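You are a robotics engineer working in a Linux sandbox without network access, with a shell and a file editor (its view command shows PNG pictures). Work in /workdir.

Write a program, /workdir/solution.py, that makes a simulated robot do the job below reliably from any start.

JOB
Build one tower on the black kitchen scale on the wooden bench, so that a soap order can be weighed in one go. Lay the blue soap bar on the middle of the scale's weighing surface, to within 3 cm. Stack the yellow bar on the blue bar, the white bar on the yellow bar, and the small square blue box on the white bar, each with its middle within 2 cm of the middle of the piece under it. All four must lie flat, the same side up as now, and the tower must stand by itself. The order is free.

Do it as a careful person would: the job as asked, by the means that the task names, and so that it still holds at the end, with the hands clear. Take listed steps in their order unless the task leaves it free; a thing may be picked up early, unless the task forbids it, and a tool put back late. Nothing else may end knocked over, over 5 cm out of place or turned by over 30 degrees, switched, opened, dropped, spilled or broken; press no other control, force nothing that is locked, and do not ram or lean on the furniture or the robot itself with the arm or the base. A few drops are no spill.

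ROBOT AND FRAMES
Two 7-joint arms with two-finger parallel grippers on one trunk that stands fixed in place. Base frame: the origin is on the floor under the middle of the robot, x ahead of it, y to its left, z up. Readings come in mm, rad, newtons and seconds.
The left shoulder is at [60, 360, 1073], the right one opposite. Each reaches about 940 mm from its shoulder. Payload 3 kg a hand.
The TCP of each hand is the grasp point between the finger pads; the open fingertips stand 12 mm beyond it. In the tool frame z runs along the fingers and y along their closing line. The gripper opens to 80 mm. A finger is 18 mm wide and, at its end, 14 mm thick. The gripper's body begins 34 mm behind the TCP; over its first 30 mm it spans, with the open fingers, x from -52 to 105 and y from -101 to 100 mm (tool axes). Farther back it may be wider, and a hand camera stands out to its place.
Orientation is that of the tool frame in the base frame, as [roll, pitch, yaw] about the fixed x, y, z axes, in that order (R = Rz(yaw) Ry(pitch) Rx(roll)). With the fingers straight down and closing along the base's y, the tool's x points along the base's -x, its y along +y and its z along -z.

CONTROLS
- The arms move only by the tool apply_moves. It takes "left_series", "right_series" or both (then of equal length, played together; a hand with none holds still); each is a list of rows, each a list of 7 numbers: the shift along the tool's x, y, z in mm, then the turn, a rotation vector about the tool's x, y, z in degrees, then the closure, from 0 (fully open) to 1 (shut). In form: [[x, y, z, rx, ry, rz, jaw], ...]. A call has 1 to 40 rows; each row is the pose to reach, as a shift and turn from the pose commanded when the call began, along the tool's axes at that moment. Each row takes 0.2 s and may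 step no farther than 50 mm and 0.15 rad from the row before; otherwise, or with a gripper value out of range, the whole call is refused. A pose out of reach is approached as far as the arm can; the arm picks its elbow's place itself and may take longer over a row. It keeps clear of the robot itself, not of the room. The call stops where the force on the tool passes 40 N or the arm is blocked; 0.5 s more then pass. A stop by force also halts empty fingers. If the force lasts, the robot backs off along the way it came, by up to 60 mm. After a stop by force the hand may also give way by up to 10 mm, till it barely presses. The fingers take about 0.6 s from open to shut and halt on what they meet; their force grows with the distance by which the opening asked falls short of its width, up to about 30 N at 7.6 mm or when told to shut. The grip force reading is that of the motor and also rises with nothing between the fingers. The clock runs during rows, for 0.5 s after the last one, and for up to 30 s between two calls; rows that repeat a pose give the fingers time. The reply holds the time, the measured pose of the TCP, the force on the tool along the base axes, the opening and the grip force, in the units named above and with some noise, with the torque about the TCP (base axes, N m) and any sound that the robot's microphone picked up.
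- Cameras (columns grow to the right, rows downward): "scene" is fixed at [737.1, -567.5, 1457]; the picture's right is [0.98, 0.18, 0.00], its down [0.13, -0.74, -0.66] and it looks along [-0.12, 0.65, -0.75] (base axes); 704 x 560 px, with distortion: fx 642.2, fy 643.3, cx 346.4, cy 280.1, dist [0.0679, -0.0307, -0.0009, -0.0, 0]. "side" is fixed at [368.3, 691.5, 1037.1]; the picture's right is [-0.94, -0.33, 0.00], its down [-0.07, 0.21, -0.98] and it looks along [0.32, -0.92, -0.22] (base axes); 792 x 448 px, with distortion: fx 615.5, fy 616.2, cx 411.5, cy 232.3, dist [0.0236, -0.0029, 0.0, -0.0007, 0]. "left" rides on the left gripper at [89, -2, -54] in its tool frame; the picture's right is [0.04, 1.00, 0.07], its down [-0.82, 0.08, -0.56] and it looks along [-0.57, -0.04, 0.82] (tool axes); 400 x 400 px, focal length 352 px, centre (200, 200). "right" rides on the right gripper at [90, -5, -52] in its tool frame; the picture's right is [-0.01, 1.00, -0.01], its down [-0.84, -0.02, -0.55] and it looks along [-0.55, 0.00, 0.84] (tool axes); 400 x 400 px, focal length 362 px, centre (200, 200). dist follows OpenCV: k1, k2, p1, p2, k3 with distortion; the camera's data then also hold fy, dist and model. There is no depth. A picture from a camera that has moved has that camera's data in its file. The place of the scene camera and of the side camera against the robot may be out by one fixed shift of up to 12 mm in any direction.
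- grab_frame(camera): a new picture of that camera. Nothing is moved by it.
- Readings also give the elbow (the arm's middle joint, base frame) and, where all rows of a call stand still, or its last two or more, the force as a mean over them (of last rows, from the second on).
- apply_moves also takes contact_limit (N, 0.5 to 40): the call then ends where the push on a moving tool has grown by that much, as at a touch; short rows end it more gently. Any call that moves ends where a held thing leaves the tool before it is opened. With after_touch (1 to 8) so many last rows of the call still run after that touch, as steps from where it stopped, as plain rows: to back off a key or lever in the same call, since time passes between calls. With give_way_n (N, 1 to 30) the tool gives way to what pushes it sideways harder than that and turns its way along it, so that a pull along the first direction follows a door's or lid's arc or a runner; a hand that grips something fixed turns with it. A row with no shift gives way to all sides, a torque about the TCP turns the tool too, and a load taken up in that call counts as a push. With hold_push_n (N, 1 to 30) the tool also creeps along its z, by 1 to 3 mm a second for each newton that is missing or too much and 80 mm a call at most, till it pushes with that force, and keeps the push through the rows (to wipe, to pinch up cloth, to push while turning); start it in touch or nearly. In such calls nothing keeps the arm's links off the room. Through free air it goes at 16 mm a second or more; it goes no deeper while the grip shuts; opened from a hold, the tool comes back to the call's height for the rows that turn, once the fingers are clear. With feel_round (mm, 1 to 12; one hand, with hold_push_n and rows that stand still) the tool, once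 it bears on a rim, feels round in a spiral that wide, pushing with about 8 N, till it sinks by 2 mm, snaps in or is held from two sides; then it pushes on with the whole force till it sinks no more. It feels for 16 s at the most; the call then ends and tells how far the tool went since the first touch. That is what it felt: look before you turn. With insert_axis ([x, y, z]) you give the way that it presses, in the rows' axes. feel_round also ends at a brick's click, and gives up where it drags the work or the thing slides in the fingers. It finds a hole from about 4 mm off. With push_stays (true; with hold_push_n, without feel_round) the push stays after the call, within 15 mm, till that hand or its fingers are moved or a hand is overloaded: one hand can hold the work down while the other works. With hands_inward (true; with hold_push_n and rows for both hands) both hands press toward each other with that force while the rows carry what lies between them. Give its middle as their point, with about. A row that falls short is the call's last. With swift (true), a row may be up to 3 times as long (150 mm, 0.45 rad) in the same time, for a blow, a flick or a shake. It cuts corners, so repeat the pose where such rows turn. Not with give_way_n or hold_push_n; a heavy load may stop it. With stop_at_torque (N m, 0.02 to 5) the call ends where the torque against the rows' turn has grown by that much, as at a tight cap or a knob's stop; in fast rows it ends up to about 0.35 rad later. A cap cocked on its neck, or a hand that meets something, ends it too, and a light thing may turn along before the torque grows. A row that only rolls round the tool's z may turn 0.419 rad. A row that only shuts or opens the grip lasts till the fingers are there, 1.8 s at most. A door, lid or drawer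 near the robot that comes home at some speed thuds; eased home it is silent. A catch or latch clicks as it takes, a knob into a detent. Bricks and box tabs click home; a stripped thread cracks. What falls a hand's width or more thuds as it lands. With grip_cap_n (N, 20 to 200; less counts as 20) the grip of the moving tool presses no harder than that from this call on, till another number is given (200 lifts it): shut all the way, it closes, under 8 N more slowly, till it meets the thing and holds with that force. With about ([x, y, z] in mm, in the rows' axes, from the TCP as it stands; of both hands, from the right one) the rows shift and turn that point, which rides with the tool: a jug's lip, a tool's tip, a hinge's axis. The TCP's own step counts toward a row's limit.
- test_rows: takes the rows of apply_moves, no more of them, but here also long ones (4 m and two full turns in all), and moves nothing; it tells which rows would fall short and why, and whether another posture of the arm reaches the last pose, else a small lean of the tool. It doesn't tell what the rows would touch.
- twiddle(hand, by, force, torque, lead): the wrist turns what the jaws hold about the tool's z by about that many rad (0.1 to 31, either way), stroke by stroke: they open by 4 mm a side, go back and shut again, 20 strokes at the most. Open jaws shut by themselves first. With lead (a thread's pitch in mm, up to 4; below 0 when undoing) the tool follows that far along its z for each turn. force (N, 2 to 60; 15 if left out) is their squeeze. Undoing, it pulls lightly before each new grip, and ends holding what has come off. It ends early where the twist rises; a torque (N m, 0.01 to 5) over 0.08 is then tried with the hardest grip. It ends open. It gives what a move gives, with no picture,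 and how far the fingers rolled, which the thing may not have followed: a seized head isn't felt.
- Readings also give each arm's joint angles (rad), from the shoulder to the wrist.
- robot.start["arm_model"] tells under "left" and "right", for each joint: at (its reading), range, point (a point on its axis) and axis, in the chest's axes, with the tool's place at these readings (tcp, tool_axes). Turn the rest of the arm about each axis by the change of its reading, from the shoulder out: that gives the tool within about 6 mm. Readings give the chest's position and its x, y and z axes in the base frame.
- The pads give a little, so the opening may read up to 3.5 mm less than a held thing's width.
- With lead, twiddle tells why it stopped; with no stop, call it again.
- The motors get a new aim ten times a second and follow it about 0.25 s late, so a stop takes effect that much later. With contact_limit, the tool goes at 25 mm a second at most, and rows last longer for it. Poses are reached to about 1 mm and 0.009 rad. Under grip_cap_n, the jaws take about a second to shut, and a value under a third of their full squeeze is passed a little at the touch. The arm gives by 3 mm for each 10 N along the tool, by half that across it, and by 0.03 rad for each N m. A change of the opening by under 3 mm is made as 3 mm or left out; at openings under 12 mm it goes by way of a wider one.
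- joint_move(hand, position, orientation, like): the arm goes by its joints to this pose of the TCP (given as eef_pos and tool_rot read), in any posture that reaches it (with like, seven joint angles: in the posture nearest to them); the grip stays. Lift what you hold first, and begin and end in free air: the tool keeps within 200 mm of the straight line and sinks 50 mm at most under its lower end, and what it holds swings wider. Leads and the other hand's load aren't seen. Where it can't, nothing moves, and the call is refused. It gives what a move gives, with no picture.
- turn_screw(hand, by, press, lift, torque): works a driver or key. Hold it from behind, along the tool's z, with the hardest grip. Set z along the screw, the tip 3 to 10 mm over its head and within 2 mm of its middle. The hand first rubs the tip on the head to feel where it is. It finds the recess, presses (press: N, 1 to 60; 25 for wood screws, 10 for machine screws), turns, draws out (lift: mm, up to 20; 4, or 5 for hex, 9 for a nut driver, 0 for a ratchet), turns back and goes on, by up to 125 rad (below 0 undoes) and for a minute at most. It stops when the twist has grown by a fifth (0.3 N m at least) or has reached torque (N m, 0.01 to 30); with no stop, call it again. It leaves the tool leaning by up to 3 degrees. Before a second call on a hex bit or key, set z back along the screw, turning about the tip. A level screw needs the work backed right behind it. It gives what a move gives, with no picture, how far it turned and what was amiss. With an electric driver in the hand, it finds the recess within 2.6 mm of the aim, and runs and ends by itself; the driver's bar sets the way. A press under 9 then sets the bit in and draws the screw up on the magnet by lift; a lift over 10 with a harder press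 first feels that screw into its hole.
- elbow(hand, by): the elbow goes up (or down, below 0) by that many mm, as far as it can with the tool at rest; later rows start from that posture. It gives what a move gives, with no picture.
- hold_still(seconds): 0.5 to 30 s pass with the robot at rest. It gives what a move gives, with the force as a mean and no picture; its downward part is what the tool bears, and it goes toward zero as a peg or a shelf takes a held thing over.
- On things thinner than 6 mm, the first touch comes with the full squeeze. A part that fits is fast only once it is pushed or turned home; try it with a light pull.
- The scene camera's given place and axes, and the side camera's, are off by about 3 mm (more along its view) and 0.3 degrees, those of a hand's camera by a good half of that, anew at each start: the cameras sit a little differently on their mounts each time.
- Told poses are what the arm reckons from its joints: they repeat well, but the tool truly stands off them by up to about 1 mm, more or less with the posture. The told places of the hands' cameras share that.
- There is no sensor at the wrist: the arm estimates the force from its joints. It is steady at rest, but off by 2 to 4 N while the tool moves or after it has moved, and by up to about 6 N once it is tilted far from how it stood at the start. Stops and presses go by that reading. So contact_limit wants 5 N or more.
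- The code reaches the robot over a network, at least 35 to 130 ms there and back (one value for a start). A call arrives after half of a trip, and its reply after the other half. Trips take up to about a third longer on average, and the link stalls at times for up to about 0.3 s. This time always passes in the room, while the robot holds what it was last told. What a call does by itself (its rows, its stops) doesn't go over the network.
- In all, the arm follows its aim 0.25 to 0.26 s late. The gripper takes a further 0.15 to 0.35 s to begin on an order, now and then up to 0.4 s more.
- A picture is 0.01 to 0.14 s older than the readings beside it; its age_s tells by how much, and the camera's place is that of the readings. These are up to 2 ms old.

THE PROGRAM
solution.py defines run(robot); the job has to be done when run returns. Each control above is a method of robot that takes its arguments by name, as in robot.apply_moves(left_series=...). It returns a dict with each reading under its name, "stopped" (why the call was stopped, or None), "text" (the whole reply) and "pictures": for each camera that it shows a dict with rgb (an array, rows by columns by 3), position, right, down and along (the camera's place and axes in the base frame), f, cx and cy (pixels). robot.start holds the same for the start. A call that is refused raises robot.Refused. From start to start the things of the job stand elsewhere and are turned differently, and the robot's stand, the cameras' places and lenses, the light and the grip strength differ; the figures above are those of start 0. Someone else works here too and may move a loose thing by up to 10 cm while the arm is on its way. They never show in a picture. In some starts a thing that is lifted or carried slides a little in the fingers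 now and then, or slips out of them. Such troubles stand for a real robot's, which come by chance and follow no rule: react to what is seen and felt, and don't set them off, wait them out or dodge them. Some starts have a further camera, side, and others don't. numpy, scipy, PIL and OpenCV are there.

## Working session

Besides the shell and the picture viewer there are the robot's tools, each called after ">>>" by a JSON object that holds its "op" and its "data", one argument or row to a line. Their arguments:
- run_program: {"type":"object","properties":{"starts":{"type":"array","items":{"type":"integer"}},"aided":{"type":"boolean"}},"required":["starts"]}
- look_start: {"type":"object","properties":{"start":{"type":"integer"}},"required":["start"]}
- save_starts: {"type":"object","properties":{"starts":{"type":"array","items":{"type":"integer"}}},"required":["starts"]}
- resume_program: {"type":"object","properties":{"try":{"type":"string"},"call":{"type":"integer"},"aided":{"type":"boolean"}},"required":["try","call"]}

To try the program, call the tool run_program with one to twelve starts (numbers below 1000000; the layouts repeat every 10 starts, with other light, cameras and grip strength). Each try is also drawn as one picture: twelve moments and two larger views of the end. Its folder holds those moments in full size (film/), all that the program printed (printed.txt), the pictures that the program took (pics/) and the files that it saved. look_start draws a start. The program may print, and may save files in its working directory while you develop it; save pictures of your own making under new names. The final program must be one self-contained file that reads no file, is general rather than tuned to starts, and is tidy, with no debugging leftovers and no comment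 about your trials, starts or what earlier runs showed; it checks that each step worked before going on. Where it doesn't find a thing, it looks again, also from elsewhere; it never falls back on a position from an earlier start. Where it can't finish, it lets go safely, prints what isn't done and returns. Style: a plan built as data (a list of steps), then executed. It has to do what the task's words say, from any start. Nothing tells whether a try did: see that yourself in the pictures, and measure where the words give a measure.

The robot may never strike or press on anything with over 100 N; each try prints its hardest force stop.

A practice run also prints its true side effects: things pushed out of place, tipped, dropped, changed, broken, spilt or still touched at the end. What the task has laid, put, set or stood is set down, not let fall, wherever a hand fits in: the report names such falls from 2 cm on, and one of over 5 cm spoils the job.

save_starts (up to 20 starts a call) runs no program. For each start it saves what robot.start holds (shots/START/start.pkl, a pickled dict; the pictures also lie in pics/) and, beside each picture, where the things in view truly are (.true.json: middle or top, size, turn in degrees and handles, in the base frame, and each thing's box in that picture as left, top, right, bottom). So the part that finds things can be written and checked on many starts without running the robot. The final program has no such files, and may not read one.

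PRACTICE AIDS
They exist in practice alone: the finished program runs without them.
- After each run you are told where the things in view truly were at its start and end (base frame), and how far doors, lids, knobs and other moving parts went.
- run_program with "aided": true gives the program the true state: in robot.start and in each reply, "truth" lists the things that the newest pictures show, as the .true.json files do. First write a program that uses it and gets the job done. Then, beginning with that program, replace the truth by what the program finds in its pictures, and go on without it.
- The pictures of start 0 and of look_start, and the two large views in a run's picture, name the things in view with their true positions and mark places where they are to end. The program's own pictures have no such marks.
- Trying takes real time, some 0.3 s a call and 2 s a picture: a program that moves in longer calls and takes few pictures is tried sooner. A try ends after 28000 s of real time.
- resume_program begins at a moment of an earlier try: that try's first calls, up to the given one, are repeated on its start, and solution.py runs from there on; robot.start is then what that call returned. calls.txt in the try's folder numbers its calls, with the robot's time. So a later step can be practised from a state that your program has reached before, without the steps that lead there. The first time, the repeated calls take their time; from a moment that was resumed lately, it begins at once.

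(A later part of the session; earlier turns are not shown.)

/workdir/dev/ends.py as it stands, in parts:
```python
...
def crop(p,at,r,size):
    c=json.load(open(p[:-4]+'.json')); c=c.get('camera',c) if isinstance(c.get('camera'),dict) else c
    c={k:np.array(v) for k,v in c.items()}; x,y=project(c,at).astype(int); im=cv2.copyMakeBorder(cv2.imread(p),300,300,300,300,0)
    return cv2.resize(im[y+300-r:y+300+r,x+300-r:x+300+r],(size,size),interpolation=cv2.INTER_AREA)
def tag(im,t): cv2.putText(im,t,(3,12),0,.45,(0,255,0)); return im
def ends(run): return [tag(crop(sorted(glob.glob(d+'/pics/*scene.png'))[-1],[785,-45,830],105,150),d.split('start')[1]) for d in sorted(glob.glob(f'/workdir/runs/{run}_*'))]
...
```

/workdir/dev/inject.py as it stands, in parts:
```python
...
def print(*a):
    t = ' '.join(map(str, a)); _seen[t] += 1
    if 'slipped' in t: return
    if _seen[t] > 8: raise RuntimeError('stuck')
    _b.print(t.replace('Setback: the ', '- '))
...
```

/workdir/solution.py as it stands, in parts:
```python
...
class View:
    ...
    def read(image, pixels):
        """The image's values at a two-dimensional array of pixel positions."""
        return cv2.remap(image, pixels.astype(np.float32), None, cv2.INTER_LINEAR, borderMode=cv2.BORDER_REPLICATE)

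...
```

View /workdir/dev/z.png

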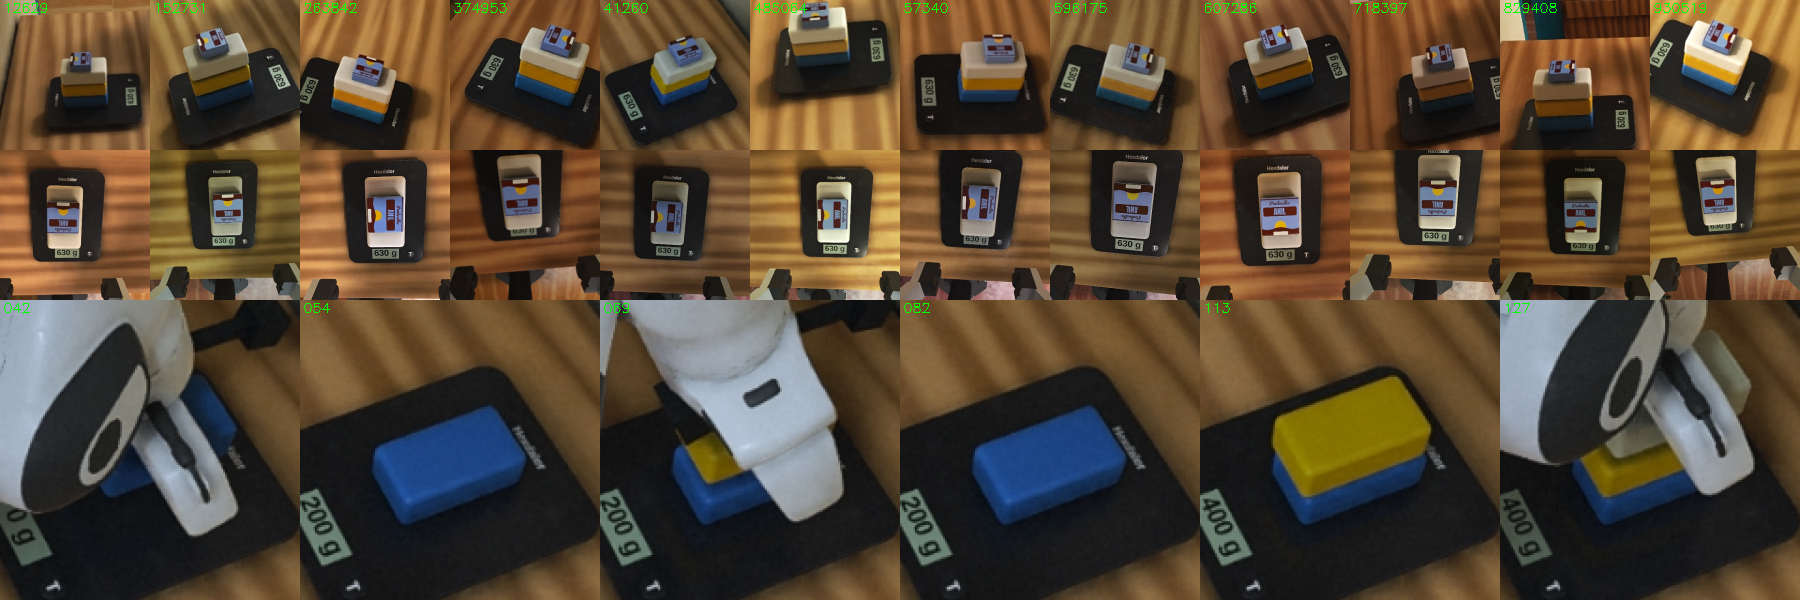

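>>> {"op": "run_program", "data": {
  "starts": [104471,219582,326693,437704,548815,659926,761037,872148,983259,94360,635712,287956]
}}

```text
start 104471: the program ran to its end; ended at 220 s after 125 calls; force stops 0; side effects: none; picture: runs/047_start104471/film.png
truly, at the start (base frame, mm): laundry soap bar middle [636.0, -212.0, 776.0], turned 178.0 degrees; kitchen scale pan top [785.0, -50.0, 776.0], turned -92.0 degrees; laundry soap bar middle [678.0, 147.0, 776.0], turned 178.0 degrees; laundry soap bar middle [794.0, -240.0, 776.0], turned -152.0 degrees; laundry blue box middle [583.0, 231.0, 768.0], turned 125.0 degrees; kitchen scale tare button middle [679.0, -101.0, 777.0], slid to -0.0 (shut 0.0, open 2.0); kitchen scale middle [767.0, -49.0, 767.0], turned -92.0 degrees
truly, at the end (base frame, mm): laundry soap bar middle [789.0, -52.0, 794.0], turned 178.0 degrees; kitchen scale pan top [785.0, -50.0, 776.0], turned -92.0 degrees; laundry soap bar middle [790.0, -54.0, 830.0], turned 178.0 degrees; laundry soap bar middle [787.0, -57.0, 866.0], turned 178.0 degrees; laundry blue box middle [787.0, -59.0, 894.0], turned 89.0 degrees; kitchen scale tare button middle [679.0, -101.0, 777.0], slid to -0.0 (shut 0.0, open 2.0)
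truly, parts that move: kitchen scale tare button slides from 0 (shut) to 2 (open) mm: -0 at the start, -0 to -0 on the way, -0 at the end
Setback: the blue bar is not where it was expected.
The blue bar lies 2 mm from its place on the kitchen scale.
The yellow bar lies 3 mm from its place on the blue bar.
The white bar lies 2 mm from its place on the yellow bar.
The blue box lies 3 mm from its place on the white bar.

start 219582: the program ran to its end; ended at 296 s after 156 calls; force stops 2, the hardest at 40 N; side effects: none; picture: runs/047_start219582/film.png
truly, at the start (base frame, mm): laundry soap bar middle [603.0, -227.0, 761.0], turned -178.0 degrees; kitchen scale pan top [774.0, -71.0, 761.0], turned -88.0 degrees; laundry soap bar middle [712.0, 121.0, 761.0], turned -178.0 degrees; laundry soap bar middle [871.0, -220.0, 761.0], turned -148.0 degrees; laundry blue box middle [606.0, 194.0, 753.0], turned -154.0 degrees; kitchen scale tare button middle [671.0, -129.0, 762.0], slid to -0.0 (shut 0.0, open 2.0); kitchen scale middle [756.0, -71.0, 752.0], turned -88.0 degrees
truly, at the end (base frame, mm): laundry soap bar middle [774.0, -68.0, 779.0], turned -179.0 degrees; kitchen scale pan top [774.0, -71.0, 761.0], turned -88.0 degrees; laundry soap bar middle [773.0, -69.0, 815.0], turned -179.0 degrees; laundry soap bar middle [774.0, -70.0, 851.0], turned -179.0 degrees; laundry blue box middle [773.0, -71.0, 879.0], turned -179.0 degrees; kitchen scale tare button middle [671.0, -129.0, 762.0], slid to -0.0 (shut 0.0, open 2.0)
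truly, parts that move: kitchen scale tare button slides from 0 (shut) to 2 (open) mm: -0 at the start, -0 to -0 on the way, -0 at the end; laundry light switch turns from -8 (shut) to 8 (open) degrees: 8 at the start, 8 to 8 on the way, 8 at the end
The blue bar lies 2 mm from its place on the kitchen scale.
The yellow bar lies 3 mm from its place on the blue bar.
The white bar lies 1 mm from its place on the yellow bar.
The blue box lies 2 mm from its place on the white bar.

start 326693: the program ran to its end; ended at 280 s after 161 calls; force stops 2, the hardest at 40 N; side effects: none; picture: runs/047_start326693/film.png
truly, at the start (base frame, mm): laundry soap bar middle [654.0, -164.0, 769.0], turned -176.0 degrees; kitchen scale pan top [810.0, 8.0, 769.0], turned -86.0 degrees; laundry soap bar middle [660.0, 177.0, 769.0], turned -176.0 degrees; laundry soap bar middle [864.0, -151.0, 769.0], turned -146.0 degrees; laundry blue box middle [582.0, 329.0, 761.0], turned 123.0 degrees; kitchen scale tare button middle [711.0, -55.0, 770.0], slid to -0.0 (shut 0.0, open 2.0); kitchen scale middle [792.0, 6.0, 760.0], turned -86.0 degrees
truly, at the end (base frame, mm): laundry soap bar middle [812.0, 10.0, 787.0], turned -176.0 degrees; kitchen scale pan top [810.0, 8.0, 769.0], turned -86.0 degrees; laundry soap bar middle [812.0, 11.0, 823.0], turned -175.0 degrees; laundry soap bar middle [810.0, 8.0, 859.0], turned -176.0 degrees; laundry blue box middle [812.0, 9.0, 887.0], turned 95.0 degrees
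truly, parts that move: kitchen scale tare button slides from 0 (shut) to 2 (open) mm: -0 at the start, -0 to -0 on the way, -0 at the end
Setback: the piece slipped out of the fingers.
The blue bar lies 1 mm from its place on the kitchen scale.
The yellow bar lies 3 mm from its place on the blue bar.
The white bar lies 2 mm from its place on the yellow bar.
The blue box lies 3 mm from its place on the white bar.

start 437704: the program ran to its end; ended at 198 s after 110 calls; force stops 0; side effects: none; picture: runs/047_start437704/film.png
truly, at the start (base frame, mm): laundry soap bar middle [709.0, -332.0, 770.0], turned 176.0 degrees; kitchen scale pan top [795.0, -139.0, 770.0], turned -94.0 degrees; laundry soap bar middle [659.0, 40.0, 770.0], turned 176.0 degrees; laundry soap bar middle [850.0, -297.0, 770.0], turned -154.0 degrees; laundry blue box middle [606.0, 123.0, 762.0], turned 174.0 degrees; kitchen scale tare button middle [687.0, -187.0, 771.0], slid to -0.0 (shut 0.0, open 2.0); kitchen scale middle [777.0, -138.0, 761.0], turned -94.0 degrees
truly, at the end (base frame, mm): laundry soap bar middle [796.0, -136.0, 788.0], turned 176.0 degrees; kitchen scale pan top [795.0, -139.0, 770.0], turned -94.0 degrees; laundry soap bar middle [795.0, -135.0, 824.0], turned 176.0 degrees; laundry soap bar middle [795.0, -134.0, 860.0], turned 176.0 degrees; laundry blue box middle [796.0, -133.0, 888.0], turned 177.0 degrees; kitchen scale tare button middle [687.0, -187.0, 771.0], slid to -0.0 (shut 0.0, open 2.0)
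truly, parts that move: kitchen scale tare button slides from 0 (shut) to 2 (open) mm: -0 at the start, -0 to -0 on the way, -0 at the end
The blue bar lies 1 mm from its place on the kitchen scale.
The yellow bar lies 1 mm from its place on the blue bar.
The white bar lies 1 mm from its place on the yellow bar.
The blue box lies 2 mm from its place on the white bar.

start 548815: the program ran to its end; ended at 200 s after 119 calls; force stops 0; side effects: none; picture: runs/047_start548815/film.png
truly, at the start (base frame, mm): laundry soap bar middle [684.0, -254.0, 768.0], turned -179.0 degrees; kitchen scale pan top [800.0, -45.0, 768.0], turned -89.0 degrees; laundry soap bar middle [685.0, 148.0, 768.0], turned -179.0 degrees; laundry soap bar middle [848.0, -238.0, 768.0], turned -149.0 degrees; laundry blue box middle [668.0, 236.0, 760.0], turned 78.0 degrees; kitchen scale tare button middle [697.0, -101.0, 769.0], slid to -0.0 (shut 0.0, open 2.0); kitchen scale middle [782.0, -45.0, 759.0], turned -89.0 degrees
truly, at the end (base frame, mm): laundry soap bar middle [801.0, -44.0, 786.0], turned -179.0 degrees; kitchen scale pan top [800.0, -45.0, 768.0], turned -89.0 degrees; laundry soap bar middle [799.0, -44.0, 822.0], turned -179.0 degrees; laundry soap bar middle [799.0, -45.0, 858.0], turned -178.0 degrees; laundry blue box middle [800.0, -44.0, 886.0], turned 92.0 degrees
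truly, parts that move: kitchen scale tare button slides from 0 (shut) to 2 (open) mm: -0 at the start, -0 to -0 on the way, -0 at the end
Setback: the blue bar is not where it was expected.
The blue bar lies 1 mm from its place on the kitchen scale.
The yellow bar lies 1 mm from its place on the blue bar.
The white bar lies 1 mm from its place on the yellow bar.
The blue box lies 2 mm from its place on the white bar.

start 659926: the program ran to its end; ended at 225 s after 125 calls; force stops 0; side effects: none; picture: runs/047_start659926/film.png
truly, at the start (base frame, mm): laundry soap bar middle [631.0, -278.0, 762.0], turned 177.0 degrees; kitchen scale pan top [761.0, -86.0, 762.0], turned -93.0 degrees; laundry soap bar middle [598.0, 84.0, 762.0], turned 177.0 degrees; laundry soap bar middle [811.0, -276.0, 762.0], turned -153.0 degrees; laundry blue box middle [581.0, 193.0, 754.0], turned -45.0 degrees; kitchen scale tare button middle [654.0, -135.0, 763.0], slid to -0.0 (shut 0.0, open 2.0); kitchen scale middle [743.0, -85.0, 753.0], turned -93.0 degrees
truly, at the end (base frame, mm): laundry soap bar middle [763.0, -85.0, 780.0], turned 177.0 degrees; kitchen scale pan top [761.0, -86.0, 762.0], turned -93.0 degrees; laundry soap bar middle [762.0, -85.0, 816.0], turned 177.0 degrees; laundry soap bar middle [762.0, -86.0, 852.0], turned 177.0 degrees; laundry blue box middle [760.0, -85.0, 880.0], turned -93.0 degrees; kitchen scale tare button middle [654.0, -135.0, 763.0], slid to -0.0 (shut 0.0, open 2.0)
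truly, parts that move: kitchen scale tare button slides from 0 (shut) to 2 (open) mm: -0 at the start, -0 to -0 on the way, -0 at the end
Setback: the yellow bar is not where it was expected.
The blue bar lies 1 mm from its place on the kitchen scale.
The yellow bar lies 1 mm from its place on the blue bar.
The white bar lies 1 mm from its place on the yellow bar.
The blue box lies 0 mm from its place on the white bar.

start 761037: the program ran to its end; ended at 208 s after 120 calls; force stops 0; side effects: none; picture: runs/047_start761037/film.png
truly, at the start (base frame, mm): laundry soap bar middle [569.0, -178.0, 773.0], turned -179.0 degrees; kitchen scale pan top [760.0, -26.0, 773.0], turned -89.0 degrees; laundry soap bar middle [619.0, 151.0, 773.0], turned -179.0 degrees; laundry soap bar middle [824.0, -218.0, 773.0], turned -149.0 degrees; laundry blue box middle [647.0, 233.0, 765.0], turned 93.0 degrees; kitchen scale tare button middle [658.0, -83.0, 774.0], slid to -0.0 (shut 0.0, open 2.0); kitchen scale middle [742.0, -26.0, 764.0], turned -89.0 degrees
truly, at the end (base frame, mm): laundry soap bar middle [764.0, -26.0, 791.0], turned -179.0 degrees; kitchen scale pan top [760.0, -26.0, 773.0], turned -89.0 degrees; laundry soap bar middle [761.0, -28.0, 827.0], turned -179.0 degrees; laundry soap bar middle [763.0, -26.0, 863.0], turned -178.0 degrees; laundry blue box middle [761.0, -27.0, 891.0], turned 91.0 degrees; kitchen scale tare button middle [658.0, -83.0, 774.0], slid to -0.0 (shut 0.0, open 2.0)
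truly, parts that move: kitchen scale tare button slides from 0 (shut) to 2 (open) mm: -0 at the start, -0 to -0 on the way, -0 at the end
Setback: the blue bar is not where it was expected.
The blue bar lies 1 mm from its place on the kitchen scale.
The yellow bar lies 1 mm from its place on the blue bar.
The white bar lies 1 mm from its place on the yellow bar.
The blue box lies 1 mm from its place on the white bar.

start 872148: the program ran to its end; ended at 330 s after 170 calls; force stops 0; side effects: none; picture: runs/047_start872148/film.png
truly, at the start (base frame, mm): laundry soap bar middle [768.0, -198.0, 759.0], turned -177.0 degrees; kitchen scale pan top [791.0, 20.0, 759.0], turned -87.0 degrees; laundry soap bar middle [644.0, 193.0, 759.0], turned -177.0 degrees; laundry soap bar middle [886.0, -151.0, 759.0], turned -147.0 degrees; laundry blue box middle [574.0, 290.0, 751.0], turned -91.0 degrees; kitchen scale tare button middle [690.0, -40.0, 760.0], slid to -0.0 (shut 0.0, open 2.0); kitchen scale middle [773.0, 20.0, 750.0], turned -87.0 degrees
truly, at the end (base frame, mm): laundry soap bar middle [792.0, 23.0, 777.0], turned -177.0 degrees; kitchen scale pan top [791.0, 20.0, 759.0], turned -87.0 degrees; laundry soap bar middle [792.0, 23.0, 813.0], turned -177.0 degrees; laundry soap bar middle [791.0, 24.0, 849.0], turned -177.0 degrees; laundry blue box middle [794.0, 24.0, 877.0], turned -87.0 degrees
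truly, parts that move: kitchen scale tare button slides from 0 (shut) to 2 (open) mm: -0 at the start, -0 to -0 on the way, -0 at the end
The blue bar lies 1 mm from its place on the kitchen scale.
The yellow bar lies 1 mm from its place on the blue bar.
The white bar lies 1 mm from its place on the yellow bar.
The blue box lies 1 mm from its place on the white bar.

start 983259: the program ran to its end; ended at 200 s after 110 calls; force stops 0; side effects: none; picture: runs/047_start983259/film.png
truly, at the start (base frame, mm): laundry soap bar middle [572.0, -152.0, 773.0], turned -179.0 degrees; kitchen scale pan top [761.0, -22.0, 773.0], turned -89.0 degrees; laundry soap bar middle [640.0, 156.0, 773.0], turned -179.0 degrees; laundry soap bar middle [828.0, -178.0, 773.0], turned -149.0 degrees; laundry blue box middle [561.0, 278.0, 765.0], turned 144.0 degrees; kitchen scale tare button middle [658.0, -79.0, 774.0], slid to -0.0 (shut 0.0, open 2.0); kitchen scale middle [743.0, -22.0, 764.0], turned -89.0 degrees
truly, at the end (base frame, mm): laundry soap bar middle [761.0, -22.0, 791.0], turned -179.0 degrees; kitchen scale pan top [761.0, -22.0, 773.0], turned -89.0 degrees; laundry soap bar middle [763.0, -22.0, 827.0], turned -179.0 degrees; laundry soap bar middle [760.0, -23.0, 863.0], turned -178.0 degrees; laundry blue box middle [761.0, -24.0, 891.0], turned 92.0 degrees; kitchen scale tare button middle [658.0, -79.0, 774.0], slid to -0.0 (shut 0.0, open 2.0)
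truly, parts that move: kitchen scale tare button slides from 0 (shut) to 2 (open) mm: -0 at the start, -0 to -0 on the way, -0 at the end
The blue bar lies 1 mm from its place on the kitchen scale.
The yellow bar lies 2 mm from its place on the blue bar.
The white bar lies 1 mm from its place on the yellow bar.
The blue box lies 1 mm from its place on the white bar.

start 94360: the program ran to its end; ended at 192 s after 110 calls; force stops 0; side effects: none; picture: runs/047_start94360/film.png
truly, at the start (base frame, mm): laundry soap bar middle [729.0, -247.0, 768.0], turned -176.0 degrees; kitchen scale pan top [808.0, -29.0, 768.0], turned -86.0 degrees; laundry soap bar middle [629.0, 121.0, 768.0], turned -176.0 degrees; laundry soap bar middle [853.0, -227.0, 768.0], turned -146.0 degrees; laundry blue box middle [641.0, 218.0, 760.0], turned -149.0 degrees; kitchen scale tare button middle [708.0, -91.0, 769.0], slid to -0.0 (shut 0.0, open 2.0); kitchen scale middle [790.0, -30.0, 759.0], turned -86.0 degrees
truly, at the end (base frame, mm): laundry soap bar middle [810.0, -27.0, 786.0], turned -177.0 degrees; kitchen scale pan top [808.0, -29.0, 768.0], turned -86.0 degrees; laundry soap bar middle [812.0, -26.0, 822.0], turned -176.0 degrees; laundry soap bar middle [810.0, -26.0, 858.0], turned -176.0 degrees; laundry blue box middle [811.0, -26.0, 886.0], turned -176.0 degrees
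truly, parts that move: kitchen scale tare button slides from 0 (shut) to 2 (open) mm: -0 at the start, -0 to -0 on the way, -0 at the end
The blue bar lies 2 mm from its place on the kitchen scale.
The yellow bar lies 1 mm from its place on the blue bar.
The white bar lies 2 mm from its place on the yellow bar.
The blue box lies 1 mm from its place on the white bar.

start 635712: the program ran to its end; ended at 217 s after 126 calls; force stops 0; side effects: none; picture: runs/047_start635712/film.png
truly, at the start (base frame, mm): laundry soap bar middle [603.0, -227.0, 761.0], turned -178.0 degrees; kitchen scale pan top [774.0, -71.0, 761.0], turned -88.0 degrees; laundry soap bar middle [712.0, 121.0, 761.0], turned -178.0 degrees; laundry soap bar middle [871.0, -220.0, 761.0], turned -148.0 degrees; laundry blue box middle [606.0, 194.0, 753.0], turned -154.0 degrees; kitchen scale tare button middle [671.0, -129.0, 762.0], slid to -0.0 (shut 0.0, open 2.0); kitchen scale middle [756.0, -71.0, 752.0], turned -88.0 degrees
truly, at the end (base frame, mm): laundry soap bar middle [774.0, -69.0, 779.0], turned -178.0 degrees; kitchen scale pan top [774.0, -71.0, 761.0], turned -88.0 degrees; laundry soap bar middle [769.0, -66.0, 815.0], turned -178.0 degrees; laundry soap bar middle [771.0, -68.0, 851.0], turned -177.0 degrees; laundry blue box middle [768.0, -66.0, 879.0], turned -177.0 degrees; kitchen scale tare button middle [671.0, -129.0, 762.0], slid to -0.0 (shut 0.0, open 2.0)
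truly, parts that move: kitchen scale tare button slides from 0 (shut) to 2 (open) mm: -0 at the start, -0 to -0 on the way, -0 at the end; laundry light switch turns from -8 (shut) to 8 (open) degrees: 8 at the start, 8 to 8 on the way, 8 at the end
Setback: the yellow bar is not where it was expected.
Setback: the yellow bar is not where it was expected.
The blue bar lies 2 mm from its place on the kitchen scale.
The yellow bar lies 2 mm from its place on the blue bar.
The white bar lies 2 mm from its place on the yellow bar.
The blue box lies 1 mm from its place on the white bar.

start 287956: the program ran to its end; ended at 189 s after 110 calls; force stops 0; side effects: none; picture: runs/047_start287956/film.png
truly, at the start (base frame, mm): laundry soap bar middle [631.0, -278.0, 762.0], turned 177.0 degrees; kitchen scale pan top [761.0, -86.0, 762.0], turned -93.0 degrees; laundry soap bar middle [598.0, 84.0, 762.0], turned 177.0 degrees; laundry soap bar middle [811.0, -276.0, 762.0], turned -153.0 degrees; laundry blue box middle [581.0, 193.0, 754.0], turned -45.0 degrees; kitchen scale tare button middle [654.0, -135.0, 763.0], slid to -0.0 (shut 0.0, open 2.0); kitchen scale middle [743.0, -85.0, 753.0], turned -93.0 degrees
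truly, at the end (base frame, mm): laundry soap bar middle [761.0, -85.0, 780.0], turned 176.0 degrees; kitchen scale pan top [761.0, -86.0, 762.0], turned -93.0 degrees; laundry soap bar middle [758.0, -84.0, 816.0], turned 177.0 degrees; laundry soap bar middle [759.0, -85.0, 852.0], turned 176.0 degrees; laundry blue box middle [756.0, -83.0, 880.0], turned -94.0 degrees; kitchen scale tare button middle [654.0, -135.0, 763.0], slid to -0.0 (shut 0.0, open 2.0)
truly, parts that move: kitchen scale tare button slides from 0 (shut) to 2 (open) mm: -0 at the start, -0 to -0 on the way, -0 at the end; laundry light switch turns from -8 (shut) to 8 (open) degrees: 8 at the start, 8 to 8 on the way, 8 at the end
The blue bar lies 2 mm from its place on the kitchen scale.
The yellow bar lies 1 mm from its place on the blue bar.
The white bar lies 2 mm from its place on the yellow bar.
The blue box lies 1 mm from its place on the white bar.
```

```bash
cd /workdir && md5sum solution.py && (python -m pyflakes solution.py 2>&1 | head); grep -nE "open\(|pickle|truth|imwrite|time\.|start [0-9]|trial|TODO|debug" solution.py; grep -n "print(" solution.py | grep -v "_print("; python - <<'E'
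import ast,re
s=open('solution.py').read(); t=ast.parse(s)
names={n.name for n in ast.walk(t) if isinstance(n,(ast.FunctionDef,ast.ClassDef))}|{x.id for n in t.body if isinstance(n,ast.Assign) for x in ast.walk(n.targets[0]) if isinstance(x,ast.Name)}
print('unused:',[n for n in names if len(re.findall(r'\b'+n+r'\b',s))<2])
E
```

```text
2009f50bddc2d7b250da81b3f1908b74  solution.py
python3.13: No module named pyflakes
1438:            print(f"Setback: {setback}.")
1445:            print(f"The {KINDS[name].label} lies {offset:.0f} mm from its place on the {KINDS[base].label}.")
1447:            print(f"Not done: the {KINDS[name].label} is not in its place on the {KINDS[base].label}.")
unused: []
```

```bash
cd /workdir/dev && python - <<'E'
from ends import *
rows=[np.hstack(ends('047'))]
last=[]
for d in sorted(glob.glob('/workdir/runs/047_*')):
    p=sorted(glob.glob(d+'/pics/*left.png')+glob.glob(d+'/pics/*right.png'))[-1]; last.append(cv2.resize(cv2.imread(p),(150,150),interpolation=cv2.INTER_AREA))
rows.append(np.hstack(last))
for run in ('046_start152731','046_start596175','046_start930519','046_start57340','047_start326693'):
    P=sorted(glob.glob(f'/workdir/runs/{run}/pics/*scene.png'))[3:15]
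    a=[tag(crop(p,[720,0,780],190,150),run[9:]+' '+p.split('/')[-1][:3]) for p in P]
    rows.append(np.hstack(a+[a[0]*0]*(12-len(a))))
cv2.imwrite('z.png',np.vstack(rows))
E
cat ../runs/04[67]_*/printed.txt | grep Setback | sort | uniq -c; grep -l slipped ../runs/04[67]_*/printed.txt | wc -l;  grep -l "not where" ../runs/04[67]_*/printed.txt | wc -l; cmp ../solution.py ../runs/047_start94360/solution.py && echo same
```

```text
      4 Setback: the blue bar is not where it was expected.
      1 Setback: the blue bar seems to have been moved.
      7 Setback: the piece slipped out of the fingers.
      3 Setback: the yellow bar is not where it was expected.
5
6
same
```

View /workdir/dev/z.png

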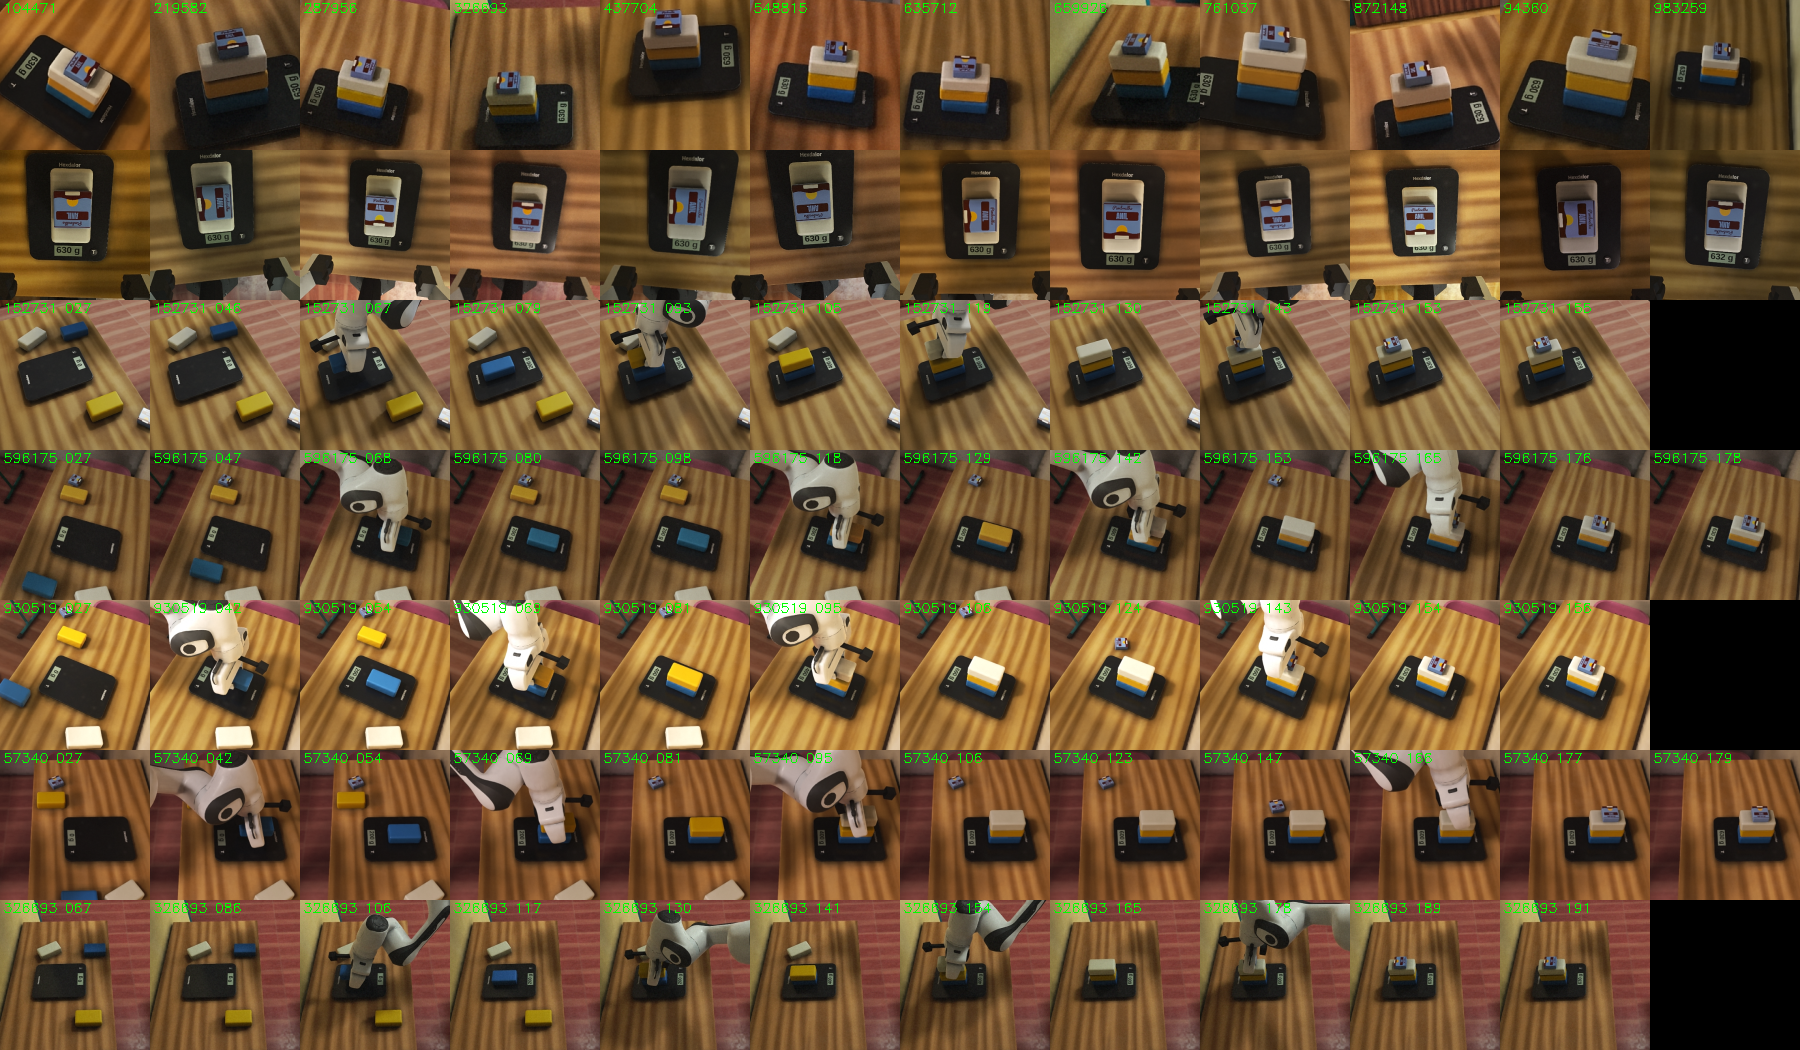

